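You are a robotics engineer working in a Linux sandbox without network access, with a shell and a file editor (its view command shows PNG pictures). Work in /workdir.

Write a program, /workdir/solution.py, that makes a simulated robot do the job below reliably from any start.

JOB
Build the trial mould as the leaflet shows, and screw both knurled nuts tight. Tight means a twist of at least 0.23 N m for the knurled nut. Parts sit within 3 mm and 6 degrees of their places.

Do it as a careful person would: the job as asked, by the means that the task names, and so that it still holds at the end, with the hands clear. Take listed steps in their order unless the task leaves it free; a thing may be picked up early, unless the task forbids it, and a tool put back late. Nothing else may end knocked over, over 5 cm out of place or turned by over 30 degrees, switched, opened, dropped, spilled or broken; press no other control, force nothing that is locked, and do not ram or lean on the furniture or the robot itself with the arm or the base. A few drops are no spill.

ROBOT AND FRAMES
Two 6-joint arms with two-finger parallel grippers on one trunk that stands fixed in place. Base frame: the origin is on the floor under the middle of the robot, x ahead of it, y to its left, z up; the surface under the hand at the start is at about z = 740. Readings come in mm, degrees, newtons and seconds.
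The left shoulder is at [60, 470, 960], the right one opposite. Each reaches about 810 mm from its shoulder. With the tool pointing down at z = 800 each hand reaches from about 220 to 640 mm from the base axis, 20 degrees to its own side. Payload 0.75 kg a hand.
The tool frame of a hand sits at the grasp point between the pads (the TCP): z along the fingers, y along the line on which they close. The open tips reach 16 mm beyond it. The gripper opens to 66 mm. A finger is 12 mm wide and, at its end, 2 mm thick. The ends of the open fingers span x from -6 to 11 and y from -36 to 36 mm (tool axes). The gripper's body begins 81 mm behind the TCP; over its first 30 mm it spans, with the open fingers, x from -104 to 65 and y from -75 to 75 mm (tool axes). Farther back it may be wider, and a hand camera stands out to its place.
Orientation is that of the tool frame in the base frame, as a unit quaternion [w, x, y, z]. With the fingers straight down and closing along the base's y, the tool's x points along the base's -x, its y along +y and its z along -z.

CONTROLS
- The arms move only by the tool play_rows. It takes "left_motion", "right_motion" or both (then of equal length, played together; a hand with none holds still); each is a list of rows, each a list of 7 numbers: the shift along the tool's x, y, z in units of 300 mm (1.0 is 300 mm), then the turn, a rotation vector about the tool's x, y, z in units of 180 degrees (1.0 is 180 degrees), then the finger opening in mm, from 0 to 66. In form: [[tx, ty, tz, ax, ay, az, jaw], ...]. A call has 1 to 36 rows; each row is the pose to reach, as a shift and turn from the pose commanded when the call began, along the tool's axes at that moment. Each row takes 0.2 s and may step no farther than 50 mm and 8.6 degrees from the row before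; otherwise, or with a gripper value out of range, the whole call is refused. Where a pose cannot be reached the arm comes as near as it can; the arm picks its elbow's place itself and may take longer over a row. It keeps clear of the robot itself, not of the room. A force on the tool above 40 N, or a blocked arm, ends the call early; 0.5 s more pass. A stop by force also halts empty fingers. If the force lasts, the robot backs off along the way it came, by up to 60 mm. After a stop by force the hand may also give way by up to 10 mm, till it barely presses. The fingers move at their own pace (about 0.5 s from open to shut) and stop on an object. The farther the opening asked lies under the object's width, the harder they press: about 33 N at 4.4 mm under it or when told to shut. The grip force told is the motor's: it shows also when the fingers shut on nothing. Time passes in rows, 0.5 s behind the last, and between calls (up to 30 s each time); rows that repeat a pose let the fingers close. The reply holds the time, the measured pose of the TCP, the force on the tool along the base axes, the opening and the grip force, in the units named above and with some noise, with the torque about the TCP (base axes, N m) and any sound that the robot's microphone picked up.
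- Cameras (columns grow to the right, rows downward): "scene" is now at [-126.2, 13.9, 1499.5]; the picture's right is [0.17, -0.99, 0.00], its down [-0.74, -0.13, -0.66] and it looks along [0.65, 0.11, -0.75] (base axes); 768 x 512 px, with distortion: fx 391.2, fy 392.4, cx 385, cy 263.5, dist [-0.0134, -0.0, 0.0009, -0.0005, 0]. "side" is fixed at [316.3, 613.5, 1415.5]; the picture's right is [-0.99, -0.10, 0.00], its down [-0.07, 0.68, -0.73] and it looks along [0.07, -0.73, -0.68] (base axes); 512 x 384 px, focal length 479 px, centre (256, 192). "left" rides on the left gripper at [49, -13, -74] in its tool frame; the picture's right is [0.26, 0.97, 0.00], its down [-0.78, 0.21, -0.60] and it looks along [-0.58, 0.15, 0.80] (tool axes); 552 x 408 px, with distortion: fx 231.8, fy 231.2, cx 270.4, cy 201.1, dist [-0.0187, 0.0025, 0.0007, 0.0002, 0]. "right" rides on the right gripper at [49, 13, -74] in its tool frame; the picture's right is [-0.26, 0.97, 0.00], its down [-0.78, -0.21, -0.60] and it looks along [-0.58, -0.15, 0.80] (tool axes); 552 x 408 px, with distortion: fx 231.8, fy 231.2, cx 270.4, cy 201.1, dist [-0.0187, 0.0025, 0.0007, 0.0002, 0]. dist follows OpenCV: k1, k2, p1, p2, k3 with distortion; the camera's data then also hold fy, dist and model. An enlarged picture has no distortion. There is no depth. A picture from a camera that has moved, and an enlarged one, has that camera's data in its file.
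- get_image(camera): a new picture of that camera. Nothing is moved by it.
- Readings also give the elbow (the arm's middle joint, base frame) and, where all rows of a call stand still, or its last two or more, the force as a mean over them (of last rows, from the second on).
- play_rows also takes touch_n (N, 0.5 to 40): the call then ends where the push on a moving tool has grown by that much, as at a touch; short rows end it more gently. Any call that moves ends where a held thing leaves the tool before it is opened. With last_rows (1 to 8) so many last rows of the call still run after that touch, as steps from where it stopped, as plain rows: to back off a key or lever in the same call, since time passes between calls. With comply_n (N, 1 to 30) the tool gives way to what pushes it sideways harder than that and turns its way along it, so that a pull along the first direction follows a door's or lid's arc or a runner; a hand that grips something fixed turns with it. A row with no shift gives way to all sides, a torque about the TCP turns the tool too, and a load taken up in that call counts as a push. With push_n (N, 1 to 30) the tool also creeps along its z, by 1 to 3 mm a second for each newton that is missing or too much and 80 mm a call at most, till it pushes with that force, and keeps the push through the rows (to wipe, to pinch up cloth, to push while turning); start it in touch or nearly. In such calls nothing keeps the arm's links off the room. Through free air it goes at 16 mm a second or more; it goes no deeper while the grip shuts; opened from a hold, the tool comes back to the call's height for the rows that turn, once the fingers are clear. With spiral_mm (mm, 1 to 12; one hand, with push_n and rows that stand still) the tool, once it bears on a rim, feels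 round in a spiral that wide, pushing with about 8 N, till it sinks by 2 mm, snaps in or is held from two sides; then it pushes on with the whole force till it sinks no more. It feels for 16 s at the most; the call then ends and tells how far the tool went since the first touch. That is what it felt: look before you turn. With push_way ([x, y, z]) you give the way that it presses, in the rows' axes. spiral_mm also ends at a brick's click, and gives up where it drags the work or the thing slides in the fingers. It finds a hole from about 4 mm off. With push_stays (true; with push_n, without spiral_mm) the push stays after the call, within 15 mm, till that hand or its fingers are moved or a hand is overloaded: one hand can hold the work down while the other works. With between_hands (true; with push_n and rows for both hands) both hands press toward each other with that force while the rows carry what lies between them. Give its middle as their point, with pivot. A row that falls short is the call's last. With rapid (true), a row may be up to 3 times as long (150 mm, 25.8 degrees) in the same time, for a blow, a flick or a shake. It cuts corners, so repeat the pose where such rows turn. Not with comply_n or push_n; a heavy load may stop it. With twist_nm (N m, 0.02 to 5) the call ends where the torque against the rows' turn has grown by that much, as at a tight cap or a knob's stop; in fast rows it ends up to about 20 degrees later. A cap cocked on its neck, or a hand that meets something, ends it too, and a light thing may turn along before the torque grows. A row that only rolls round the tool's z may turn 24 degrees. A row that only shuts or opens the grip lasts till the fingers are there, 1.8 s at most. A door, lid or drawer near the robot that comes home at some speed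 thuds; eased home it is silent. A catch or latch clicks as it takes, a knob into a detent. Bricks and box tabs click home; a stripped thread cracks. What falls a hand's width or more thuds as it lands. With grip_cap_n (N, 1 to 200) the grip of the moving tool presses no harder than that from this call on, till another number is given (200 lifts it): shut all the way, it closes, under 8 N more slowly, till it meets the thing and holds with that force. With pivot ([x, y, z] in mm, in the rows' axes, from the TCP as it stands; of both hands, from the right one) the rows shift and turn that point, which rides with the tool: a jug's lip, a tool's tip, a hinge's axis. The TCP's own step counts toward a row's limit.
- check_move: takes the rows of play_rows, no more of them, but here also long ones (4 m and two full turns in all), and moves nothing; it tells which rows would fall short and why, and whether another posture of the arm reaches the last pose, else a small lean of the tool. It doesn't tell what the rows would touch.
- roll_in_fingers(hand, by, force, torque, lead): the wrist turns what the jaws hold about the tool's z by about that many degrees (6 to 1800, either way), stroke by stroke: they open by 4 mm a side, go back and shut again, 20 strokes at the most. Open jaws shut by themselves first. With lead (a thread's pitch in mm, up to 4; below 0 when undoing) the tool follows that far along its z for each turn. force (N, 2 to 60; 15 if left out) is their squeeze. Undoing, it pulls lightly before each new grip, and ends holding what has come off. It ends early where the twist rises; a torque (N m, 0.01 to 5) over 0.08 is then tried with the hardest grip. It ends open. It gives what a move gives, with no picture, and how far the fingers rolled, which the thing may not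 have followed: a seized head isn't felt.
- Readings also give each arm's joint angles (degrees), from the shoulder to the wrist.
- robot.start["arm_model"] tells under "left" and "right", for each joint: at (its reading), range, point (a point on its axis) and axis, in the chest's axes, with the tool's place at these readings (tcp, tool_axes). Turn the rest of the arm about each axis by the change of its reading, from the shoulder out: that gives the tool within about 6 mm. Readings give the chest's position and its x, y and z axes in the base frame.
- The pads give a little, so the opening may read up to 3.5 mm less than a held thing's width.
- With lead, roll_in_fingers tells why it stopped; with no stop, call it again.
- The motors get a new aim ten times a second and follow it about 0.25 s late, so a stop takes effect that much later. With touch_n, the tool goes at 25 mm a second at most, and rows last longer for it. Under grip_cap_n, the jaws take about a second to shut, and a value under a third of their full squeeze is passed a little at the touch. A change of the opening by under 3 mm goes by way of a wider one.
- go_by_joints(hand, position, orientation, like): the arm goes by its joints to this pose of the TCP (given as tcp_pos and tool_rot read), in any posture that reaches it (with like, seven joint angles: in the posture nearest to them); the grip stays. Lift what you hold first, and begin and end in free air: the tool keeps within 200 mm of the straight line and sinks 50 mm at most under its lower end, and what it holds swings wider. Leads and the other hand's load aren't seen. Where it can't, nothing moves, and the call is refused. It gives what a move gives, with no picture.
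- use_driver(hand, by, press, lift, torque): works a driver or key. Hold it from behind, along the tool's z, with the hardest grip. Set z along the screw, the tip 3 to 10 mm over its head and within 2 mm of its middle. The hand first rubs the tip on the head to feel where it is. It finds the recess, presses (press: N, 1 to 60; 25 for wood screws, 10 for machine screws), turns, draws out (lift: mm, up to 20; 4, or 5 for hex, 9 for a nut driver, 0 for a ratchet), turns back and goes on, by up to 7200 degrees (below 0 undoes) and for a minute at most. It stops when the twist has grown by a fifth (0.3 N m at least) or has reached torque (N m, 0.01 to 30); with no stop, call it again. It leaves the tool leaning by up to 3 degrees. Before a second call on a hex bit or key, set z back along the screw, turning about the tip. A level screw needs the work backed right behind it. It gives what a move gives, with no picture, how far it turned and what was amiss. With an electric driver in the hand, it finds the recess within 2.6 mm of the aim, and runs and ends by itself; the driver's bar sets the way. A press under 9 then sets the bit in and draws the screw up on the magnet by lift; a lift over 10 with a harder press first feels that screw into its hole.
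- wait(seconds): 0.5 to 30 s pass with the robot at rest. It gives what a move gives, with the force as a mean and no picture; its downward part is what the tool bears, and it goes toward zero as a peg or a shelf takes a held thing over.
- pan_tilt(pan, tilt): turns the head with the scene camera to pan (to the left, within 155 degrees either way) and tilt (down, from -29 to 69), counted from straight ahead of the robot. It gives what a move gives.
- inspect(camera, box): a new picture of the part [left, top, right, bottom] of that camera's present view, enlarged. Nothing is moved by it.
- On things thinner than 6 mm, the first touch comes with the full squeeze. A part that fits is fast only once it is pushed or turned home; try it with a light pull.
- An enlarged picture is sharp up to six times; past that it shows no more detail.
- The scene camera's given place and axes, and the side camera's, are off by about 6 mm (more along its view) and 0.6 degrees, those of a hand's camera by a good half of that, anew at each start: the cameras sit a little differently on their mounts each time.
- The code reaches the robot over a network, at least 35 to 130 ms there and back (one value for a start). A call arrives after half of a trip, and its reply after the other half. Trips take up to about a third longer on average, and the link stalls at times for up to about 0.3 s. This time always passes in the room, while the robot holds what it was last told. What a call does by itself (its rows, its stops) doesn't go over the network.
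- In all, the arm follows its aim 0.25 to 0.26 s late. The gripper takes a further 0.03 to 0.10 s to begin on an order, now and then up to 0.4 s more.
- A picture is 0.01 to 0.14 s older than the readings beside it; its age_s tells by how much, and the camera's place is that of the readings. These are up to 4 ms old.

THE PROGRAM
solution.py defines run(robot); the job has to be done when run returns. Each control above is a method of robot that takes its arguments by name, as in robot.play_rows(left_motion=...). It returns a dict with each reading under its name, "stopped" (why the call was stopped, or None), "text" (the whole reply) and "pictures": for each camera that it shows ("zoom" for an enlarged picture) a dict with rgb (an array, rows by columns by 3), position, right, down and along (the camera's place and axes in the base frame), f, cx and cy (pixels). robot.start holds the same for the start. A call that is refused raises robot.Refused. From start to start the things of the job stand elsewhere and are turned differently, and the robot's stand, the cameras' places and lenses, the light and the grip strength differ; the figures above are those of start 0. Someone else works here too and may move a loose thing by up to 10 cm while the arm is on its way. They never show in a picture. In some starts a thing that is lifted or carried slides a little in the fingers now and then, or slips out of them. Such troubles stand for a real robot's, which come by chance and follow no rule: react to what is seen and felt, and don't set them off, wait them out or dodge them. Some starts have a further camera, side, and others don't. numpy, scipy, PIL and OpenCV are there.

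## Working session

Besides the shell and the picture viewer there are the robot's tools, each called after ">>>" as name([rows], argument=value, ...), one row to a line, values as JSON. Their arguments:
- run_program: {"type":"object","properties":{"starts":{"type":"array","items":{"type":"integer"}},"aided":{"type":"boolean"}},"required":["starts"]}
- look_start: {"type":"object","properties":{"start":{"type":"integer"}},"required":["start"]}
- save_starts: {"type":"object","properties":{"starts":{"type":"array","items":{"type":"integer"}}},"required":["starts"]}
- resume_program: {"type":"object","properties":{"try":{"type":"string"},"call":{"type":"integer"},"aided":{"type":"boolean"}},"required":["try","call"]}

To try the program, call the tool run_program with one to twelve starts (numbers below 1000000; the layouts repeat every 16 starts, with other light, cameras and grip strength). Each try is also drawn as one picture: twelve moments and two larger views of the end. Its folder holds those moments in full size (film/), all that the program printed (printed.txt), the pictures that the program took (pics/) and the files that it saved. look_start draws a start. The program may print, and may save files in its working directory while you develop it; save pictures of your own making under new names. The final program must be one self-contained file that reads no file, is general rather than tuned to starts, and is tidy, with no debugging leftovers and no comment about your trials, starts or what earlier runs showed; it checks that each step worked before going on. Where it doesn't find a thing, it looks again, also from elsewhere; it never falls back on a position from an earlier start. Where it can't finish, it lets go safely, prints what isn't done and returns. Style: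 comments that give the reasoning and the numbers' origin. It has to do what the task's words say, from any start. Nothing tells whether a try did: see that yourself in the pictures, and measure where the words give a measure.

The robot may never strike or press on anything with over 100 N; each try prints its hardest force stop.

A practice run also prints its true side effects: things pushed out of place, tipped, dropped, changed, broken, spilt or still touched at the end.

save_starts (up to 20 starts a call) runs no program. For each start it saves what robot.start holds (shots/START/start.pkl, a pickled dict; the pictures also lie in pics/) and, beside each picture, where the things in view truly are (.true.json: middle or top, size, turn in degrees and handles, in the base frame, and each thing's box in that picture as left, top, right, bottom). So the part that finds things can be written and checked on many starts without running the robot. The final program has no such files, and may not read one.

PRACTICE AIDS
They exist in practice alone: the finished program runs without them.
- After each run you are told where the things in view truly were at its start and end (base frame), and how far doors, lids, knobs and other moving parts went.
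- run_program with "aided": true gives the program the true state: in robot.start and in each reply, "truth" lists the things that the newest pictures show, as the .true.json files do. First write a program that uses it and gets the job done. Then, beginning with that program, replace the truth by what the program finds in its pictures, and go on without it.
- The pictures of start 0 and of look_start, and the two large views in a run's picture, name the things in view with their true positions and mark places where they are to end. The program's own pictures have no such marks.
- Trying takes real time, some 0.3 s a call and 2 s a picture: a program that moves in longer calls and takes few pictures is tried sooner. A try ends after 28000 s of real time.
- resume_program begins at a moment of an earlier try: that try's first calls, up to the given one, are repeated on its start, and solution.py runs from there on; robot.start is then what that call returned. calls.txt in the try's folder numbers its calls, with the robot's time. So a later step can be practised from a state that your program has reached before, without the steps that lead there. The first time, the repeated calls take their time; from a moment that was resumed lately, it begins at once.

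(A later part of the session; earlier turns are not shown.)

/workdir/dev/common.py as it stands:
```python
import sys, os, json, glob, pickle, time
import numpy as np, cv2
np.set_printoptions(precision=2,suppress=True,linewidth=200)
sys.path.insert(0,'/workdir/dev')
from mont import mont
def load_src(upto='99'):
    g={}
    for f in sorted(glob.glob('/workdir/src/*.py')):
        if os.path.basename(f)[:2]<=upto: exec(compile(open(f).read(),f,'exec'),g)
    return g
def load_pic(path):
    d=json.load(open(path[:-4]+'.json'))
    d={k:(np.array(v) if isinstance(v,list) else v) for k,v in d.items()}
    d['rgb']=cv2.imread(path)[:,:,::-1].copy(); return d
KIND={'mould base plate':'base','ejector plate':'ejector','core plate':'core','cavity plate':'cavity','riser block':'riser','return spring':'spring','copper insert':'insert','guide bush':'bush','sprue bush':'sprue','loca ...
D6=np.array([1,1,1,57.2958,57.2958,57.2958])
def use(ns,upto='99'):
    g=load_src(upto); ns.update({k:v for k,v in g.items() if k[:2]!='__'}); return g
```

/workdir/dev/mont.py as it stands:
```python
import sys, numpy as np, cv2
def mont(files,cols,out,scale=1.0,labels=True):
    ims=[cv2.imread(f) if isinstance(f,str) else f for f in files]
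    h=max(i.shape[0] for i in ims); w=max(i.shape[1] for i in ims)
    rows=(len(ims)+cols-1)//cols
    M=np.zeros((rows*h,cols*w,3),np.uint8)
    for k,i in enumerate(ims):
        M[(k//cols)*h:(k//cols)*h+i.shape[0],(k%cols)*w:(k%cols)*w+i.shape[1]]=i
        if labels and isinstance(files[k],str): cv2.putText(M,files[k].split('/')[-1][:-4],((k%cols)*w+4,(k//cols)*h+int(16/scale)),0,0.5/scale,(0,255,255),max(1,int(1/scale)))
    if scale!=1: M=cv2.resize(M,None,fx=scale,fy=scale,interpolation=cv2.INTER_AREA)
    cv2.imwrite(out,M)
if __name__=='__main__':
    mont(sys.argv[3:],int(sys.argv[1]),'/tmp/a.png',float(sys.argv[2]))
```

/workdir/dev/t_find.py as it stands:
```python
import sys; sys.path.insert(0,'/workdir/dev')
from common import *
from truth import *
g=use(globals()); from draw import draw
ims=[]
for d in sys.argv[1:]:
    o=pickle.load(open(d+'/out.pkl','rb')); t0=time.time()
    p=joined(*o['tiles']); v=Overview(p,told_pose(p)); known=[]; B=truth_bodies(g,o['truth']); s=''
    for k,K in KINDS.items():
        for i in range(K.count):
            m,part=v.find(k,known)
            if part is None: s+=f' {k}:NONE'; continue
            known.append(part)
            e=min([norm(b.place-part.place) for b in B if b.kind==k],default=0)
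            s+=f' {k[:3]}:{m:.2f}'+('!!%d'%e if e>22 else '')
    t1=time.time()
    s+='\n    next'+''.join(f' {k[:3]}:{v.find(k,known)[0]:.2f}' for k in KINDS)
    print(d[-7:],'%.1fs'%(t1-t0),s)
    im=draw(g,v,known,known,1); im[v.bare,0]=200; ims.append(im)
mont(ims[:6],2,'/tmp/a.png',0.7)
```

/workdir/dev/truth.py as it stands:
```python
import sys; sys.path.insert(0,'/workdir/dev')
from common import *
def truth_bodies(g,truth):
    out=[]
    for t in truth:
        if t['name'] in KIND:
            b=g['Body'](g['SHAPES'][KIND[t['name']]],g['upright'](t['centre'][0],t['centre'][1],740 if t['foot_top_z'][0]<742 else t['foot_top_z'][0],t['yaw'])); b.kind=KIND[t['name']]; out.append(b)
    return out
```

>>> run_program(starts=[12,13,14,15], aided=true)

```text
start 12: the program ran to its end; ended at 163 s after 94 calls; force stops 0; side effects: none; picture: runs/012_start12/film.png
truly, at the start (base frame, mm): mould base plate middle [518.0, -19.0, 796.0], turned -82.0 degrees; ejector plate middle [317.0, 193.0, 770.0], turned 95.0 degrees; core plate middle [414.0, 158.0, 749.0], turned -86.0 degrees; cavity plate middle [539.0, 172.0, 750.0], turned -98.0 degrees; riser block middle [395.0, 32.0, 756.0], turned 10.0 degrees; return spring middle [335.0, -186.0, 750.0], turned -10.0 degrees; copper insert middle [483.0, -199.0, 750.0], turned 23.0 degrees; guide bush middle [322.0, -74.0, 753.0], turned -118.0 degrees; riser block middle [312.0, 112.0, 756.0], turned 93.0 degrees; return spring middle [341.0, -21.0, 750.0], turned -95.0 degrees; copper insert middle [441.0, -141.0, 750.0], turned -95.0 degrees; guide bush middle [389.0, -266.0, 753.0], turned -77.0 degrees; sprue bush middle [320.0, 27.0, 755.0], turned 132.0 degrees;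 locating ring middle [321.0, -242.0, 745.0], turned 108.0 degrees; knurled nut middle [551.0, -175.0, 748.0], turned 69.0 degrees; knurled nut middle [457.0, -260.0, 748.0], turned -100.0 degrees
truly, at the end (base frame, mm): mould base plate middle [518.0, -19.0, 796.0], turned -82.0 degrees; ejector plate middle [317.0, 193.0, 770.0], turned 95.0 degrees; core plate middle [414.0, 158.0, 749.0], turned -86.0 degrees; cavity plate middle [539.0, 172.0, 750.0], turned -98.0 degrees; riser block middle [395.0, 32.0, 756.0], turned 10.0 degrees; return spring middle [335.0, -186.0, 750.0], turned -10.0 degrees; copper insert middle [483.0, -199.0, 750.0], turned 23.0 degrees; guide bush middle [322.0, -74.0, 753.0], turned -118.0 degrees; riser block middle [312.0, 112.0, 756.0], turned 93.0 degrees; return spring middle [341.0, -21.0, 750.0], turned -95.0 degrees; copper insert middle [441.0, -141.0, 750.0], turned -95.0 degrees; guide bush middle [389.0, -266.0, 753.0], turned -77.0 degrees; sprue bush middle [320.0, 27.0, 755.0], turned 132.0 degrees; locating ring middle [321.0, -242.0, 745.0], turned 108.0 degrees; knurled nut middle [551.0, -175.0, 748.0], turned 69.0 degrees; knurled nut middle [457.0, -260.0, 748.0], turned -100.0 degrees

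start 13: the program ran to its end; ended at 161 s after 94 calls; force stops 0; side effects: none; picture: runs/012_start13/film.png
truly, at the start (base frame, mm): mould base plate middle [558.0, -85.0, 796.0], turned -83.0 degrees; ejector plate middle [444.0, -2.0, 770.0], turned 101.0 degrees; core plate middle [460.0, 123.0, 749.0], turned -88.0 degrees; cavity plate middle [578.0, 102.0, 750.0], turned -79.0 degrees; riser block middle [351.0, 35.0, 756.0], turned -168.0 degrees; return spring middle [550.0, -231.0, 750.0], turned 4.0 degrees; copper insert middle [337.0, -136.0, 750.0], turned 83.0 degrees; guide bush middle [334.0, -365.0, 753.0], turned -146.0 degrees; riser block middle [355.0, -47.0, 756.0], turned 44.0 degrees; return spring middle [380.0, -166.0, 750.0], turned 86.0 degrees; copper insert middle [550.0, -298.0, 750.0], turned 16.0 degrees; guide bush middle [591.0, -213.0, 753.0], turned -82.0 degrees; sprue bush middle [326.0, -205.0, 755.0], turned 27.0 degrees; locating ring middle [450.0, -304.0, 745.0], turned 145.0 degrees; knurled nut middle [496.0, -235.0, 748.0], turned -78.0 degrees; knurled nut middle [459.0, -163.0, 748.0], turned -58.0 degrees
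truly, at the end (base frame, mm): mould base plate middle [558.0, -85.0, 796.0], turned -83.0 degrees; ejector plate middle [444.0, -2.0, 770.0], turned 101.0 degrees; core plate middle [460.0, 123.0, 749.0], turned -88.0 degrees; cavity plate middle [578.0, 102.0, 750.0], turned -79.0 degrees; riser block middle [351.0, 35.0, 756.0], turned -168.0 degrees; return spring middle [550.0, -231.0, 750.0], turned 4.0 degrees; copper insert middle [337.0, -136.0, 750.0], turned 83.0 degrees; guide bush middle [334.0, -365.0, 753.0], turned -146.0 degrees; riser block middle [355.0, -47.0, 756.0], turned 44.0 degrees; return spring middle [380.0, -166.0, 750.0], turned 86.0 degrees; copper insert middle [550.0, -298.0, 750.0], turned 16.0 degrees; guide bush middle [591.0, -213.0, 753.0], turned -82.0 degrees; sprue bush middle [326.0, -205.0, 755.0], turned 27.0 degrees; locating ring middle [450.0, -304.0, 745.0], turned 145.0 degrees; knurled nut middle [496.0, -235.0, 748.0], turned -78.0 degrees; knurled nut middle [459.0, -163.0, 748.0], turned -58.0 degrees

start 14: the program ran to its end; ended at 169 s after 94 calls; force stops 0; side effects: none; picture: runs/012_start14/film.png
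truly, at the start (base frame, mm): mould base plate middle [533.0, -90.0, 796.0], turned -86.0 degrees; ejector plate middle [375.0, 142.0, 770.0], turned -152.0 degrees; core plate middle [493.0, 90.0, 749.0], turned -91.0 degrees; cavity plate middle [586.0, 106.0, 750.0], turned -76.0 degrees; riser block middle [390.0, 66.0, 756.0], turned 74.0 degrees; return spring middle [306.0, -302.0, 750.0], turned 24.0 degrees; copper insert middle [333.0, -6.0, 750.0], turned -83.0 degrees; guide bush middle [598.0, -265.0, 753.0], turned -141.0 degrees; riser block middle [353.0, -92.0, 756.0], turned -161.0 degrees; return spring middle [465.0, -327.0, 750.0], turned 169.0 degrees; copper insert middle [377.0, -281.0, 750.0], turned 180.0 degrees; guide bush middle [364.0, -211.0, 753.0], turned 18.0 degrees; sprue bush middle [430.0, -251.0, 755.0], turned 114.0 degrees; locating ring middle [434.0, -37.0, 745.0], turned -149.0 degrees; knurled nut middle [380.0, -157.0, 748.0], turned 156.0 degrees; knurled nut middle [614.0, -135.0, 748.0], turned -23.0 degrees
truly, at the end (base frame, mm): mould base plate middle [533.0, -90.0, 796.0], turned -86.0 degrees; ejector plate middle [375.0, 142.0, 770.0], turned -152.0 degrees; core plate middle [493.0, 90.0, 749.0], turned -91.0 degrees; cavity plate middle [586.0, 106.0, 750.0], turned -76.0 degrees; riser block middle [390.0, 66.0, 756.0], turned 74.0 degrees; return spring middle [306.0, -302.0, 750.0], turned 24.0 degrees; copper insert middle [333.0, -6.0, 750.0], turned -83.0 degrees; guide bush middle [598.0, -265.0, 753.0], turned -141.0 degrees; riser block middle [353.0, -92.0, 756.0], turned -161.0 degrees; return spring middle [465.0, -327.0, 750.0], turned 169.0 degrees; copper insert middle [377.0, -281.0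, 750.0], turned 180.0 degrees; guide bush middle [364.0, -211.0, 753.0], turned 18.0 degrees; sprue bush middle [430.0, -251.0, 755.0], turned 114.0 degrees; locating ring middle [434.0, -37.0, 745.0], turned -149.0 degrees; knurled nut middle [380.0, -157.0, 748.0], turned 156.0 degrees; knurled nut middle [614.0, -135.0, 748.0], turned -23.0 degrees

start 15: the program ran to its end; ended at 158 s after 94 calls; force stops 0; side effects: none; picture: runs/012_start15/film.png
truly, at the start (base frame, mm): mould base plate middle [561.0, 146.0, 796.0], turned -89.0 degrees; ejector plate middle [374.0, 222.0, 770.0], turned 5.0 degrees; core plate middle [452.0, 356.0, 749.0], turned 3.0 degrees; cavity plate middle [580.0, 315.0, 750.0], turned -88.0 degrees; riser block middle [460.0, 209.0, 756.0], turned 169.0 degrees; return spring middle [328.0, -150.0, 750.0], turned -75.0 degrees; copper insert middle [355.0, 318.0, 750.0], turned -85.0 degrees; guide bush middle [627.0, -138.0, 753.0], turned 52.0 degrees; riser block middle [377.0, 146.0, 756.0], turned -1.0 degrees; return spring middle [500.0, -25.0, 750.0], turned 46.0 degrees; copper insert middle [561.0, -160.0, 750.0], turned -111.0 degrees; guide bush middle [370.0, -24.0, 753.0], turned -4.0 degrees; sprue bush middle [320.0, -24.0, 755.0], turned 109.0 degrees; locating ring middle [445.0, -53.0, 745.0], turned -6.0 degrees; knurled nut middle [556.0, -36.0, 748.0], turned 119.0 degrees; knurled nut middle [544.0, -108.0, 748.0], turned 92.0 degrees
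truly, at the end (base frame, mm): mould base plate middle [561.0, 146.0, 796.0], turned -89.0 degrees; ejector plate middle [374.0, 222.0, 770.0], turned 5.0 degrees; core plate middle [452.0, 356.0, 749.0], turned 3.0 degrees; cavity plate middle [580.0, 315.0, 750.0], turned -88.0 degrees; riser block middle [460.0, 209.0, 756.0], turned 169.0 degrees; return spring middle [328.0, -150.0, 750.0], turned -75.0 degrees; copper insert middle [355.0, 318.0, 750.0], turned -85.0 degrees; guide bush middle [627.0, -138.0, 753.0], turned 52.0 degrees; riser block middle [377.0, 146.0, 756.0], turned -1.0 degrees; return spring middle [500.0, -25.0, 750.0], turned 46.0 degrees; copper insert middle [561.0, -160.0, 750.0], turned -111.0 degrees; guide bush middle [370.0, -24.0, 753.0], turned -4.0 degrees; sprue bush middle [320.0, -24.0, 755.0], turned 109.0 degrees; locating ring middle [445.0, -53.0, 745.0], turned -6.0 degrees; knurled nut middle [556.0, -36.0, 748.0], turned 119.0 degrees; knurled nut middle [544.0, -108.0, 748.0], turned 92.0 degrees
```

```bash
cd /workdir; python dev/t_find.py runs/012_start* | grep -v next; cat > /tmp/v.py <<'E'
import sys; sys.path.insert(0,'/workdir/dev')
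from common import *
for s in range(12,16):
    o=pickle.load(open(f'runs/012_start{s}/out.pkl','rb'))
    for h in('left','right'):
        L=[l for l in o['log'] if l[0]==h][-15:-1]
        d=np.array([l[1]-l[2] for l in L]); tau=np.array([(l[3][:3].T@l[4]/1000+l[3][3:].T@l[5])*57.2958 for l in L])
        r=[]
        for j in range(6):
            k,c=np.polyfit(d[:,j],tau[:,j],1); r.append((k,c,(tau[:,j]-k*d[:,j]-c).std(),abs(d[:,j]-d[:,j].mean()).mean()))
        print(s,h,*np.array(r).T)
E
python /tmp/v.py
```

```text
start12 16.7s  cav:0.86 cor:0.69 bas:0.29 eje:0.83 ris:0.84 ris:0.81 rin:0.71 blo:0.82 ins:0.67 ins:0.71 nut:0.80 nut:0.83 bus:0.86 bus:0.84 spr:0.75 spr:0.87 spr:0.50
start13 14.2s  cav:0.90 cor:0.84 bas:0.26!!52 eje:0.80 ris:0.86 ris:0.85 rin:0.84 blo:0.85 ins:0.66 ins:0.75 nut:0.86 nut:0.83 bus:0.88 bus:0.11!!122 spr:0.75 spr:0.27!!289 spr:0.59
start14 10.3s  cav:0.91 cor:0.83 bas:0.59 eje:0.79 ris:0.81 ris:0.86 rin:0.80 blo:0.85 ins:0.83 ins:0.72 nut:0.86 nut:0.84 bus:0.88 bus:0.85 spr:0.80 spr:0.83 spr:0.72
start15 12.3s  cav:0.89 cor:0.47 bas:0.62 eje:0.83 ris:0.83 ris:0.79 rin:0.82 blo:0.89 ins:0.75 ins:0.82 nut:0.84 nut:0.79 bus:0.88 bus:0.80 spr:0.77 spr:0.80 spr:0.68
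12 left [-0.49 -1.13 -1.7  -0.43 -1.34 -0.21] [ 0.16 -1.14 -0.86  0.03 -0.23  0.03] [0.27 0.6  1.19 0.13 0.75 0.05] [0.27 0.66 0.36 0.12 0.18 0.3 ]
12 right [-0.24 -0.53 -2.76 -0.36  0.41 -0.21] [ 0.19 -0.58 -0.67  0.04 -0.48  0.04] [0.15 0.65 0.94 0.09 0.98 0.05] [0.3  0.57 0.44 0.15 0.2  0.21]
13 left [-0.42 -1.08 -2.63 -0.31  1.42 -0.14] [ 0.01 -1.01 -1.35  0.01 -0.2  -0.  ] [0.28 0.62 0.72 0.1  0.68 0.05] [0.25 0.73 0.36 0.18 0.11 0.35]
13 right [-0.51 -0.57 -3.17 -0.03 -1.35 -0.19] [ 0.03 -0.56 -1.24 -0.   -0.47 -0.01] [0.17 0.73 0.95 0.15 0.94 0.03] [0.24 0.56 0.37 0.11 0.19 0.37]
14 left [-0.28 -0.97 -2.8  -0.51  2.27 -0.16] [ 0.01 -0.85 -1.62 -0.04 -0.2   0.01] [0.29 0.64 0.73 0.12 0.7  0.04] [0.22 0.65 0.4  0.14 0.11 0.33]
14 right [-0.61 -0.53 -3.36  0.13  2.09 -0.14] [ 0.09 -0.47 -1.75  0.02 -0.49 -0.01] [0.16 0.79 0.65 0.1  0.91 0.04] [0.27 0.61 0.45 0.16 0.15 0.32]
15 left [-0.42 -0.94 -2.7  -0.44  0.88 -0.14] [-0.08 -0.77 -1.44 -0.05 -0.1  -0.02] [0.19 0.55 0.72 0.12 0.68 0.05] [0.2  0.67 0.33 0.1  0.17 0.25]
15 right [-0.42 -0.54 -3.44  0.08 -0.48 -0.17] [ 0.03 -0.51 -1.42 -0.02 -0.4  -0.  ] [0.11 0.51 0.77 0.11 0.91 0.04] [0.33 0.59 0.3  0.11 0.13 0.29]
```

```bash
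cd /workdir; python dev/t_find.py runs/012_start1[235] runs/011_start6 | grep -v next
```

```text
start12 14.2s  cav:0.86 cor:0.69 bas:0.29 eje:0.83 ris:0.84 ris:0.81 rin:0.71 blo:0.82 ins:0.67 ins:0.71 nut:0.80 nut:0.83 bus:0.86 bus:0.84 spr:0.75 spr:0.87 spr:0.50
start13 9.5s  cav:0.90 cor:0.84 bas:0.26!!52 eje:0.80 ris:0.86 ris:0.85 rin:0.84 blo:0.85 ins:0.66 ins:0.75 nut:0.86 nut:0.83 bus:0.88 bus:0.11!!122 spr:0.75 spr:0.27!!289 spr:0.59
start15 10.8s  cav:0.89 cor:0.47 bas:0.62 eje:0.83 ris:0.83 ris:0.79 rin:0.82 blo:0.89 ins:0.75 ins:0.82 nut:0.84 nut:0.79 bus:0.88 bus:0.80 spr:0.77 spr:0.80 spr:0.68
_start6 9.6s  cav:0.85 cor:0.48 bas:0.52 eje:0.78 ris:0.79 ris:0.66 rin:0.86 blo:0.82 ins:0.75 ins:0.71 nut:0.83 nut:0.73 bus:0.85 bus:0.78 spr:0.74 spr:0.76 spr:0.74
```

View /tmp/a.png

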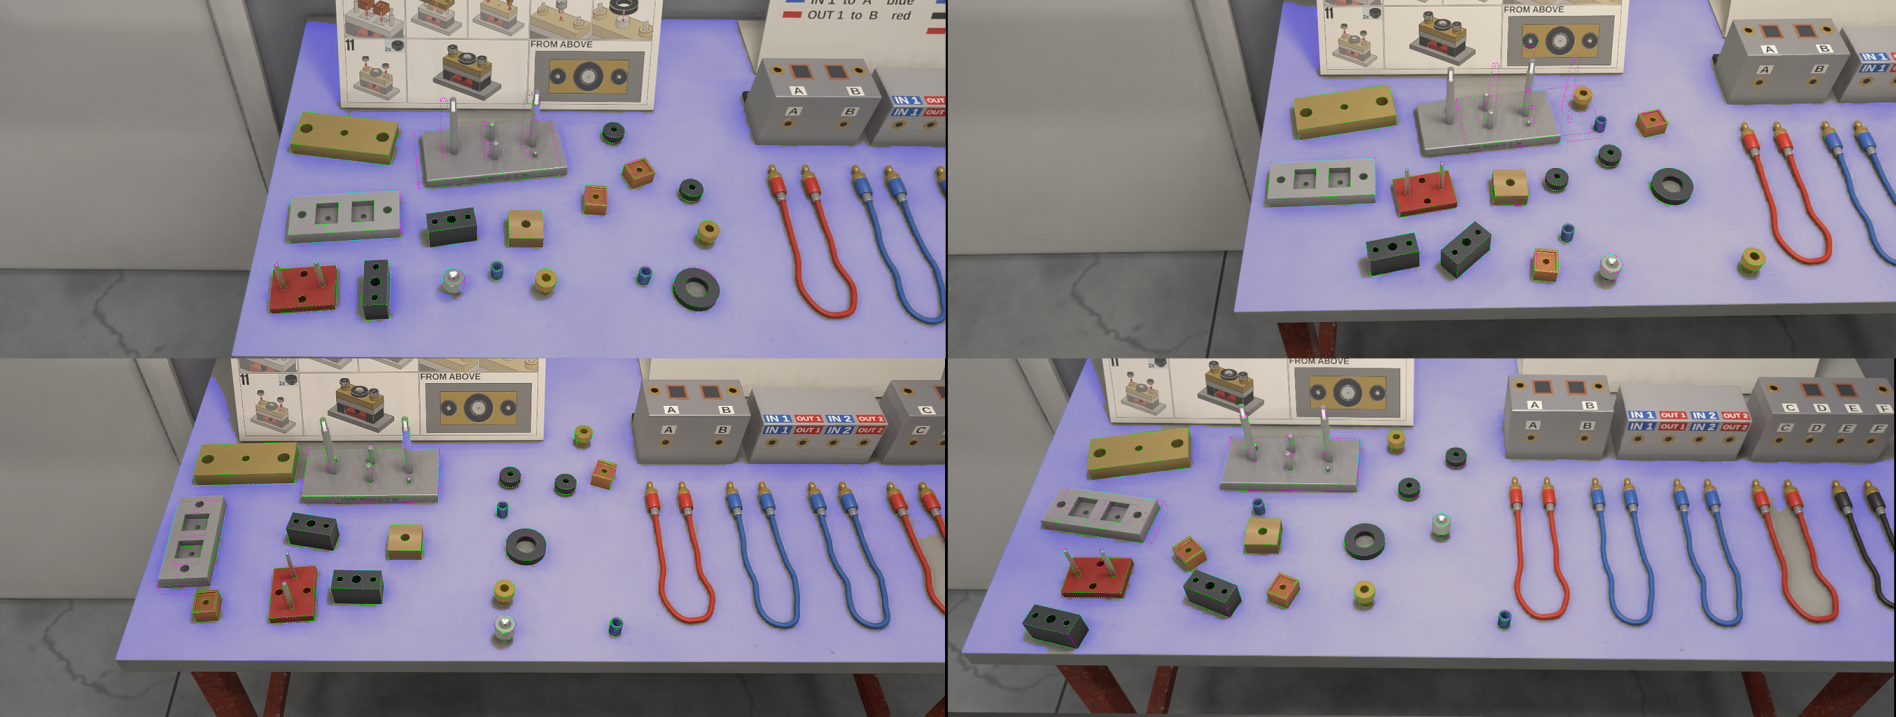

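```bash
cd /workdir; ls -la . src dev; wc -l src/*.py
```

```text
.:
total 84
drwxr-xr-x  8 agent agent  4096 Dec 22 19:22 .
drwxr-xr-x 22 root  root   4096 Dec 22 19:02 ..
drwxr-xr-x  2 agent agent  4096 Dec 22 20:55 dev
drwxr-xr-x  2 agent agent  4096 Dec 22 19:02 pics
drwxr-xr-x 29 agent agent  4096 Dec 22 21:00 runs
drwxr-xr-x 18 agent agent  4096 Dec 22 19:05 shots
-rw-r--r--  1 agent agent 45349 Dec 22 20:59 solution.py
drwxr-xr-x  2 agent agent  4096 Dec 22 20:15 src
drwxr-xr-x  3 agent agent  4096 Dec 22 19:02 start0

dev:
total 68
drwxr-xr-x 2 agent agent 4096 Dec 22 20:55 .
drwxr-xr-x 8 agent agent 4096 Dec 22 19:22 ..
-rw-r--r-- 1 agent agent  301 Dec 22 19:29 build.py
-rw-r--r-- 1 agent agent  969 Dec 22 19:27 common.py
-rw-r--r-- 1 agent agent 4647 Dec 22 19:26 dims.py
-rw-r--r-- 1 agent agent  815 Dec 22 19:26 draw.py
-rw-r--r-- 1 agent agent 1941 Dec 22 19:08 exp_base.py
-rw-r--r-- 1 agent agent 2887 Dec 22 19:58 fingers.py
-rw-r--r-- 1 agent agent 1041 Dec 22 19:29 jb.py
-rw-r--r-- 1 agent agent  781 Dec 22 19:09 mont.py
-rw-r--r-- 1 agent agent 1043 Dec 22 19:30 plot.py
-rw-r--r-- 1 agent agent 1130 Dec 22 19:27 t1.py
-rw-r--r-- 1 agent agent 2325 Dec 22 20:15 t_cal.py
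-rw-r--r-- 1 agent agent  876 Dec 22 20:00 t_find.py
-rw-r--r-- 1 agent agent 1805 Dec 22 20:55 t_gp.py
-rw-r--r-- 1 agent agent  370 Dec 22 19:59 truth.py

src:
total 68
drwxr-xr-x 2 agent agent  4096 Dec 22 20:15 .
drwxr-xr-x 8 agent agent  4096 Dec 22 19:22 ..
-rw-r--r-- 1 agent agent   287 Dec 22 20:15 00_head.py
-rw-r--r-- 1 agent agent  1676 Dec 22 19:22 10_geom.py
-rw-r--r-- 1 agent agent  4635 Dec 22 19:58 20_shape.py
-rw-r--r-- 1 agent agent  3661 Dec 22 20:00 25_parts.py
-rw-r--r-- 1 agent agent 13046 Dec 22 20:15 30_view.py
-rw-r--r-- 1 agent agent  7376 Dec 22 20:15 35_find.py
-rw-r--r-- 1 agent agent  2148 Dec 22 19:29 40_kin.py
-rw-r--r-- 1 agent agent  3490 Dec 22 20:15 42_hand.py
-rw-r--r-- 1 agent agent  5628 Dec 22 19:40 50_arm.py
   11 src/00_head.py
   74 src/10_geom.py
   97 src/20_shape.py
   76 src/25_parts.py
  292 src/30_view.py
  148 src/35_find.py
   48 src/40_kin.py
   76 src/42_hand.py
  115 src/50_arm.py
  937 total
```

```bash
cd /workdir; cat src/00_head.py src/10_geom.py src/20_shape.py src/25_parts.py
```

```text
"""Builds the trial mould of the leaflet and screws its two nuts tight."""

import collections
import itertools

import cv2
import numpy as np
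from scipy import ndimage
from scipy.linalg import block_diag
from scipy.spatial import ConvexHull
from scipy.spatial.transform import Rotation


# --------------------------------------------------------------------------
# Frames
# --------------------------------------------------------------------------

def rot(vec):
    """Rotation matrix of a rotation vector (radians)."""
    return cv2.Rodrigues(np.asarray(vec, float).reshape(3))[0]


def rotvec(R):
    return Rotation.from_matrix(R).as_rotvec()


def turn(axis, degrees):
    """Rotation about the x (0), y (1) or z (2) axis."""
    return rot(np.eye(3)[axis] * np.radians(degrees))


def frame(R=None, p=(0, 0, 0)):
    T = np.eye(4)
    if R is not None:
        T[:3, :3] = R
    T[:3, 3] = p
    return T


def upright(x, y, z, yaw=0.0):
    return frame(turn(2, yaw), (x, y, z))


def inv(T):
    return frame(T[:3, :3].T, -T[:3, :3].T @ T[:3, 3])


def apply(T, P):
    return np.asarray(P, float) @ T[:3, :3].T + T[:3, 3]


def shifted(T, d):
    return frame(T[:3, :3], T[:3, 3] + d)


def nudged(T, step, about):
    """T after a small shift step[:3] and a turn step[3:] about a point."""
    R = rot(step[3:])
    return frame(R @ T[:3, :3], R @ (T[:3, 3] - about) + about + step[:3])


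def gap(A, B):
    """The shift (mm) and turn (radians) that lead from pose A to pose B."""
    return np.r_[B[:3, 3] - A[:3, 3], rotvec(B[:3, :3] @ A[:3, :3].T)]


def yaw_of(T):
    return np.degrees(np.arctan2(T[1, 0], T[0, 0]))


def lean_of(T):
    return np.degrees(np.arccos(np.clip(T[2, 2], -1, 1)))


def wrap(angle, period=360.0):
    return (angle + period / 2) % period - period / 2


def unit(v):
    v = np.asarray(v, float)
    return v / (np.linalg.norm(v, axis=-1, keepdims=True) + 1e-12)


def norm(v):
    return np.linalg.norm(v, axis=-1)


# --------------------------------------------------------------------------
# Shapes: solids that hide things, and the edges that a camera sees of them
# --------------------------------------------------------------------------

def rectangle(x0, x1, y0, y1, z):
    return np.array([(x0, y0, z), (x1, y0, z), (x1, y1, z), (x0, y1, z)], float)


def box(x0, x1, y0, y1, z0, z1):
    return np.vstack([rectangle(x0, x1, y0, y1, z0), rectangle(x0, x1, y0, y1, z1)])


def circle(x, y, r, z, n):
    a = np.arange(n) * 2 * np.pi / n
    return np.c_[x + r * np.cos(a), y + r * np.sin(a), np.full(n, z)]


class Shape:
    """Blocks (two rectangles, joined) and turned pieces (x, y, [(r, z), ...]
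    from the bottom up), with further edges: circles (x, y, r, z) and
    rectangles. The top sunk mm of a block hide nothing.
    """

    SPACING = 0.5                       # mm between the samples of an edge

    def __init__(self, blocks=(), turned=(), circles=(), rectangles=(), sunk=0.0):
        lines, circles, cylinders = [], list(circles), []
        self.barrels, self.planes, self.solids = [], [], list(blocks)
        for corners in [b[i:i + 4] for b in blocks for i in (0, 4)] + list(rectangles):
            lines += zip(corners, np.roll(corners, 1, 0))
        for corners in blocks:
            lines += zip(corners[:4], corners[4:])
            lowered = corners - np.repeat([[0, 0, 0], [0, 0, sunk]], 4, 0)
            self.planes.append(np.unique(ConvexHull(lowered).equations.round(6), axis=0))
        for x, y, profile in turned:
            circles += [(x, y, r, z) for r, z in profile]
            for (r0, z0), (r1, z1) in zip(profile, profile[1:]):
                if z1 > z0:
                    cylinders.append((x, y, min(r0, r1), z0, z1))
                    self.solids.append(np.vstack([circle(x, y, r0, z0, 16),
                                                  circle(x, y, r1, z1, 16)]))
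                if r0 == r1:
                    self.barrels.append((x, y, r0, z0, z1))
        edges = [self._line(*ends) for ends in lines] + [self._circle(*c) for c in circles]
        self.cylinders = np.array(cylinders, float).reshape(-1, 5)
        self.points = np.vstack([p for p, _ in edges])
        self.tangents = np.vstack([t for _, t in edges])
        self.corners = np.vstack(self.solids)
        self.low, self.high = self.corners.min(0), self.corners.max(0)
        self.middle = (self.low + self.high) / 2
        self.radius = norm(self.corners - self.middle).max()

    def _line(self, a, b):
        a, b = np.array(a, float), np.array(b, float)
        n = max(2, int(norm(b - a) / self.SPACING))
        s = (np.arange(n) + 0.5) / n
        return a + s[:, None] * (b - a), np.tile(unit(b - a), (n, 1))

    def _circle(self, x, y, r, z):
        points = circle(x, y, r, z, max(24, int(2 * np.pi * r / self.SPACING)))
        return points, np.cross([0, 0, 1], points - (x, y, z)) / r

    def edges(self, eye):
        """Edge samples and their tangents, with the cylinders' outlines as
        they are seen from eye."""
        edges = [(self.points, self.tangents)]
        for x, y, r, z0, z1 in self.barrels:
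            d = np.hypot(eye[0] - x, eye[1] - y)
            if d > 1.05 * r:
                towards = np.arctan2(eye[1] - y, eye[0] - x)
                for a in towards + np.array([1, -1]) * np.arccos(r / d):
                    p = (x + r * np.cos(a), y + r * np.sin(a))
                    edges.append(self._line(p + (z0,), p + (z1,)))
        return np.vstack([p for p, _ in edges]), np.vstack([t for _, t in edges])

    def hides(self, P, eye, grow):
        """Which of the points P lie behind a solid grown by so many mm."""
        D = eye - P
        D = np.where(np.abs(D) < 1e-9, 1e-9, D)
        hidden = np.zeros(len(P), bool)
        for planes in self.planes:
            rate = D @ planes[:, :3].T + 1e-9
            cross = (grow - planes[:, 3] - P @ planes[:, :3].T) / rate
            hidden |= np.where(rate < 0, cross, 0).max(1) < np.where(rate > 0, cross, 1).min(1)
        for x, y, r, z0, z1 in self.cylinders:
            Q = P[:, :2] - (x, y)
            dd = (D[:, :2] ** 2).sum(1)
            mid = -(Q * D[:, :2]).sum(1) / dd
            half = mid ** 2 - ((Q ** 2).sum(1) - (r + grow) ** 2) / dd
            half = np.sqrt(np.maximum(half, 0))
            a, b = (z0 - grow - P[:, 2]) / D[:, 2], (z1 + grow - P[:, 2]) / D[:, 2]
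            enter = np.maximum(mid - half, np.minimum(a, b))
            leave = np.minimum(mid + half, np.maximum(a, b))
            hidden |= np.maximum(enter, 0) < np.minimum(leave, 1)
        return hidden


# --------------------------------------------------------------------------
# The parts. Sizes in mm, measured in enlarged pictures; each shape's origin is
# the middle of its underside.
# --------------------------------------------------------------------------

TABLE = 740.0
BOTH = (1, -1)
PILLAR = 50.0               # the pillars stand this far from the middle, along x
GUIDE_PIN = 16.0            # the springs' pins, along y
EJECTOR_PIN = 21.0          # the ejector's pins and the inserts' pockets, along x


def slab(length, width, height):
    return box(-length / 2, length / 2, -width / 2, width / 2, 0, height)


SHAPES = {
    "base": Shape(
        [slab(176, 84, 13)],
        [(s * PILLAR, 0, [(4.9, 13), (4.9, 93), (3.95, 94.5), (3.95, 108), (3, 109.5)])
         for s in BOTH]
        + [(0, s * GUIDE_PIN, [(3.9, 13), (3.9, 43), (2.9, 44)]) for s in BOTH]
        + [(s * PILLAR, -s * 19, [(2.8, 13), (2.8, 21)]) for s in BOTH]),
    "ejector": Shape(
        [slab(70, 50, 10)],
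        [(s * EJECTOR_PIN, 0, [(2.5, 10), (2.5, 58), (1.7, 59)]) for s in BOTH],
        [(0, s * GUIDE_PIN, 4.6, 10) for s in BOTH]),
    "spring": Shape([], [(0, 0, [(7.1, 0.6), (7.1, 18.2)])], [(0, 0, 4.9, 18.2)]),
    "riser": Shape([slab(26, 56, 32)], [],
                   [(0, 0, 5.6, 32)] + [(0, s * 19, 3.7, 32) for s in BOTH]),
    "core": Shape(
        [slab(128, 56, 18)], [], [(s * PILLAR, 0, 5.4, 18) for s in BOTH],
        [rectangle(-13.4, 13.4, -15.4, 15.4, 18) + (s * EJECTOR_PIN, 0, 0) for s in BOTH]),
    "insert": Shape([slab(26, 30, 19.8)], [], [(0, 0, 3.6, 17.5)],
                    [rectangle(-10.7, 10.7, -12.4, 12.4, 19.8)], sunk=2.3),
    "cavity": Shape([slab(128, 56, 20)], [],
                    [(s * PILLAR, 0, 8.3, 20) for s in BOTH] + [(0, 0, 5.3, 20)]),
    "bush": Shape([], [(0, 0, [(7.9, 0.6), (7.9, 15.8), (12, 15.8), (12, 25.6)])],
                  [(0, 0, 5.3, 26)]),
    "sprue": Shape([], [(0, 0, [(4.9, 0.6), (4.9, 16), (12, 16), (12, 29), (11, 30)])],
                   [(0, 0, 7, 30)]),
    "ring": Shape([], [(0, 0, [(25, 0), (25, 10.6)])], [(0, 0, 13.2, 10.6)]),
    "nut": Shape([], [(0, 0, [(8.3, 0), (8.3, 7), (13.8, 7), (13.8, 17)])],
                 [(0, 0, 4.2, 17)]),
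    "block": Shape([slab(40, 40, 18)], [], [(0, 0, 5.5, 18)]),
}

# Colours as logarithms of their ratio to the table's, which takes out light and
# colour cast: brightness, red over green, green over blue; then their spreads.
STEEL = np.array([[-0.1, -0.02, -0.05], [0.4, 0.035, 0.03]])
BLACK = np.array([[-1.0, -0.04, -0.09], [0.5, 0.08, 0.1]])
RED = np.array([[-0.8, 1.0, 0.08], [0.6, 0.35, 0.18]])
BLUE = np.array([[-0.75, -0.3, -0.55], [0.6, 0.2, 0.27]])
BRASS = np.array([[-0.45, 0.17, 0.56], [0.7, 0.07, 0.25]])
COPPER = np.array([[-0.5, 0.46, 0.42], [0.7, 0.14, 0.2]])
TAN = np.array([[-0.25, 0.24, 0.36], [0.6, 0.08, 0.14]])

# For each kind: its name, how many there are, its colour, and the turn after
# which it looks the same again (0 for round things).
Kind = collections.namedtuple("Kind", "name count colour period")
KINDS = {
    "cavity": Kind("cavity plate", 1, BRASS, 180),
    "core": Kind("core plate", 1, STEEL, 180),
    "base": Kind("base plate", 1, STEEL, 180),
    "ejector": Kind("ejector plate", 1, RED, 180),
    "riser": Kind("riser block", 2, BLACK, 180),
    "ring": Kind("locating ring", 1, BLACK, 0),
    "block": Kind("wooden block", 1, TAN, 90),
    "insert": Kind("copper insert", 2, COPPER, 180),
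    "nut": Kind("knurled nut", 2, BLACK, 0),
    "bush": Kind("guide bush", 2, BRASS, 0),
    "spring": Kind("return spring", 2, BLUE, 0),
    "sprue": Kind("sprue bush", 1, STEEL, 0),
}
```

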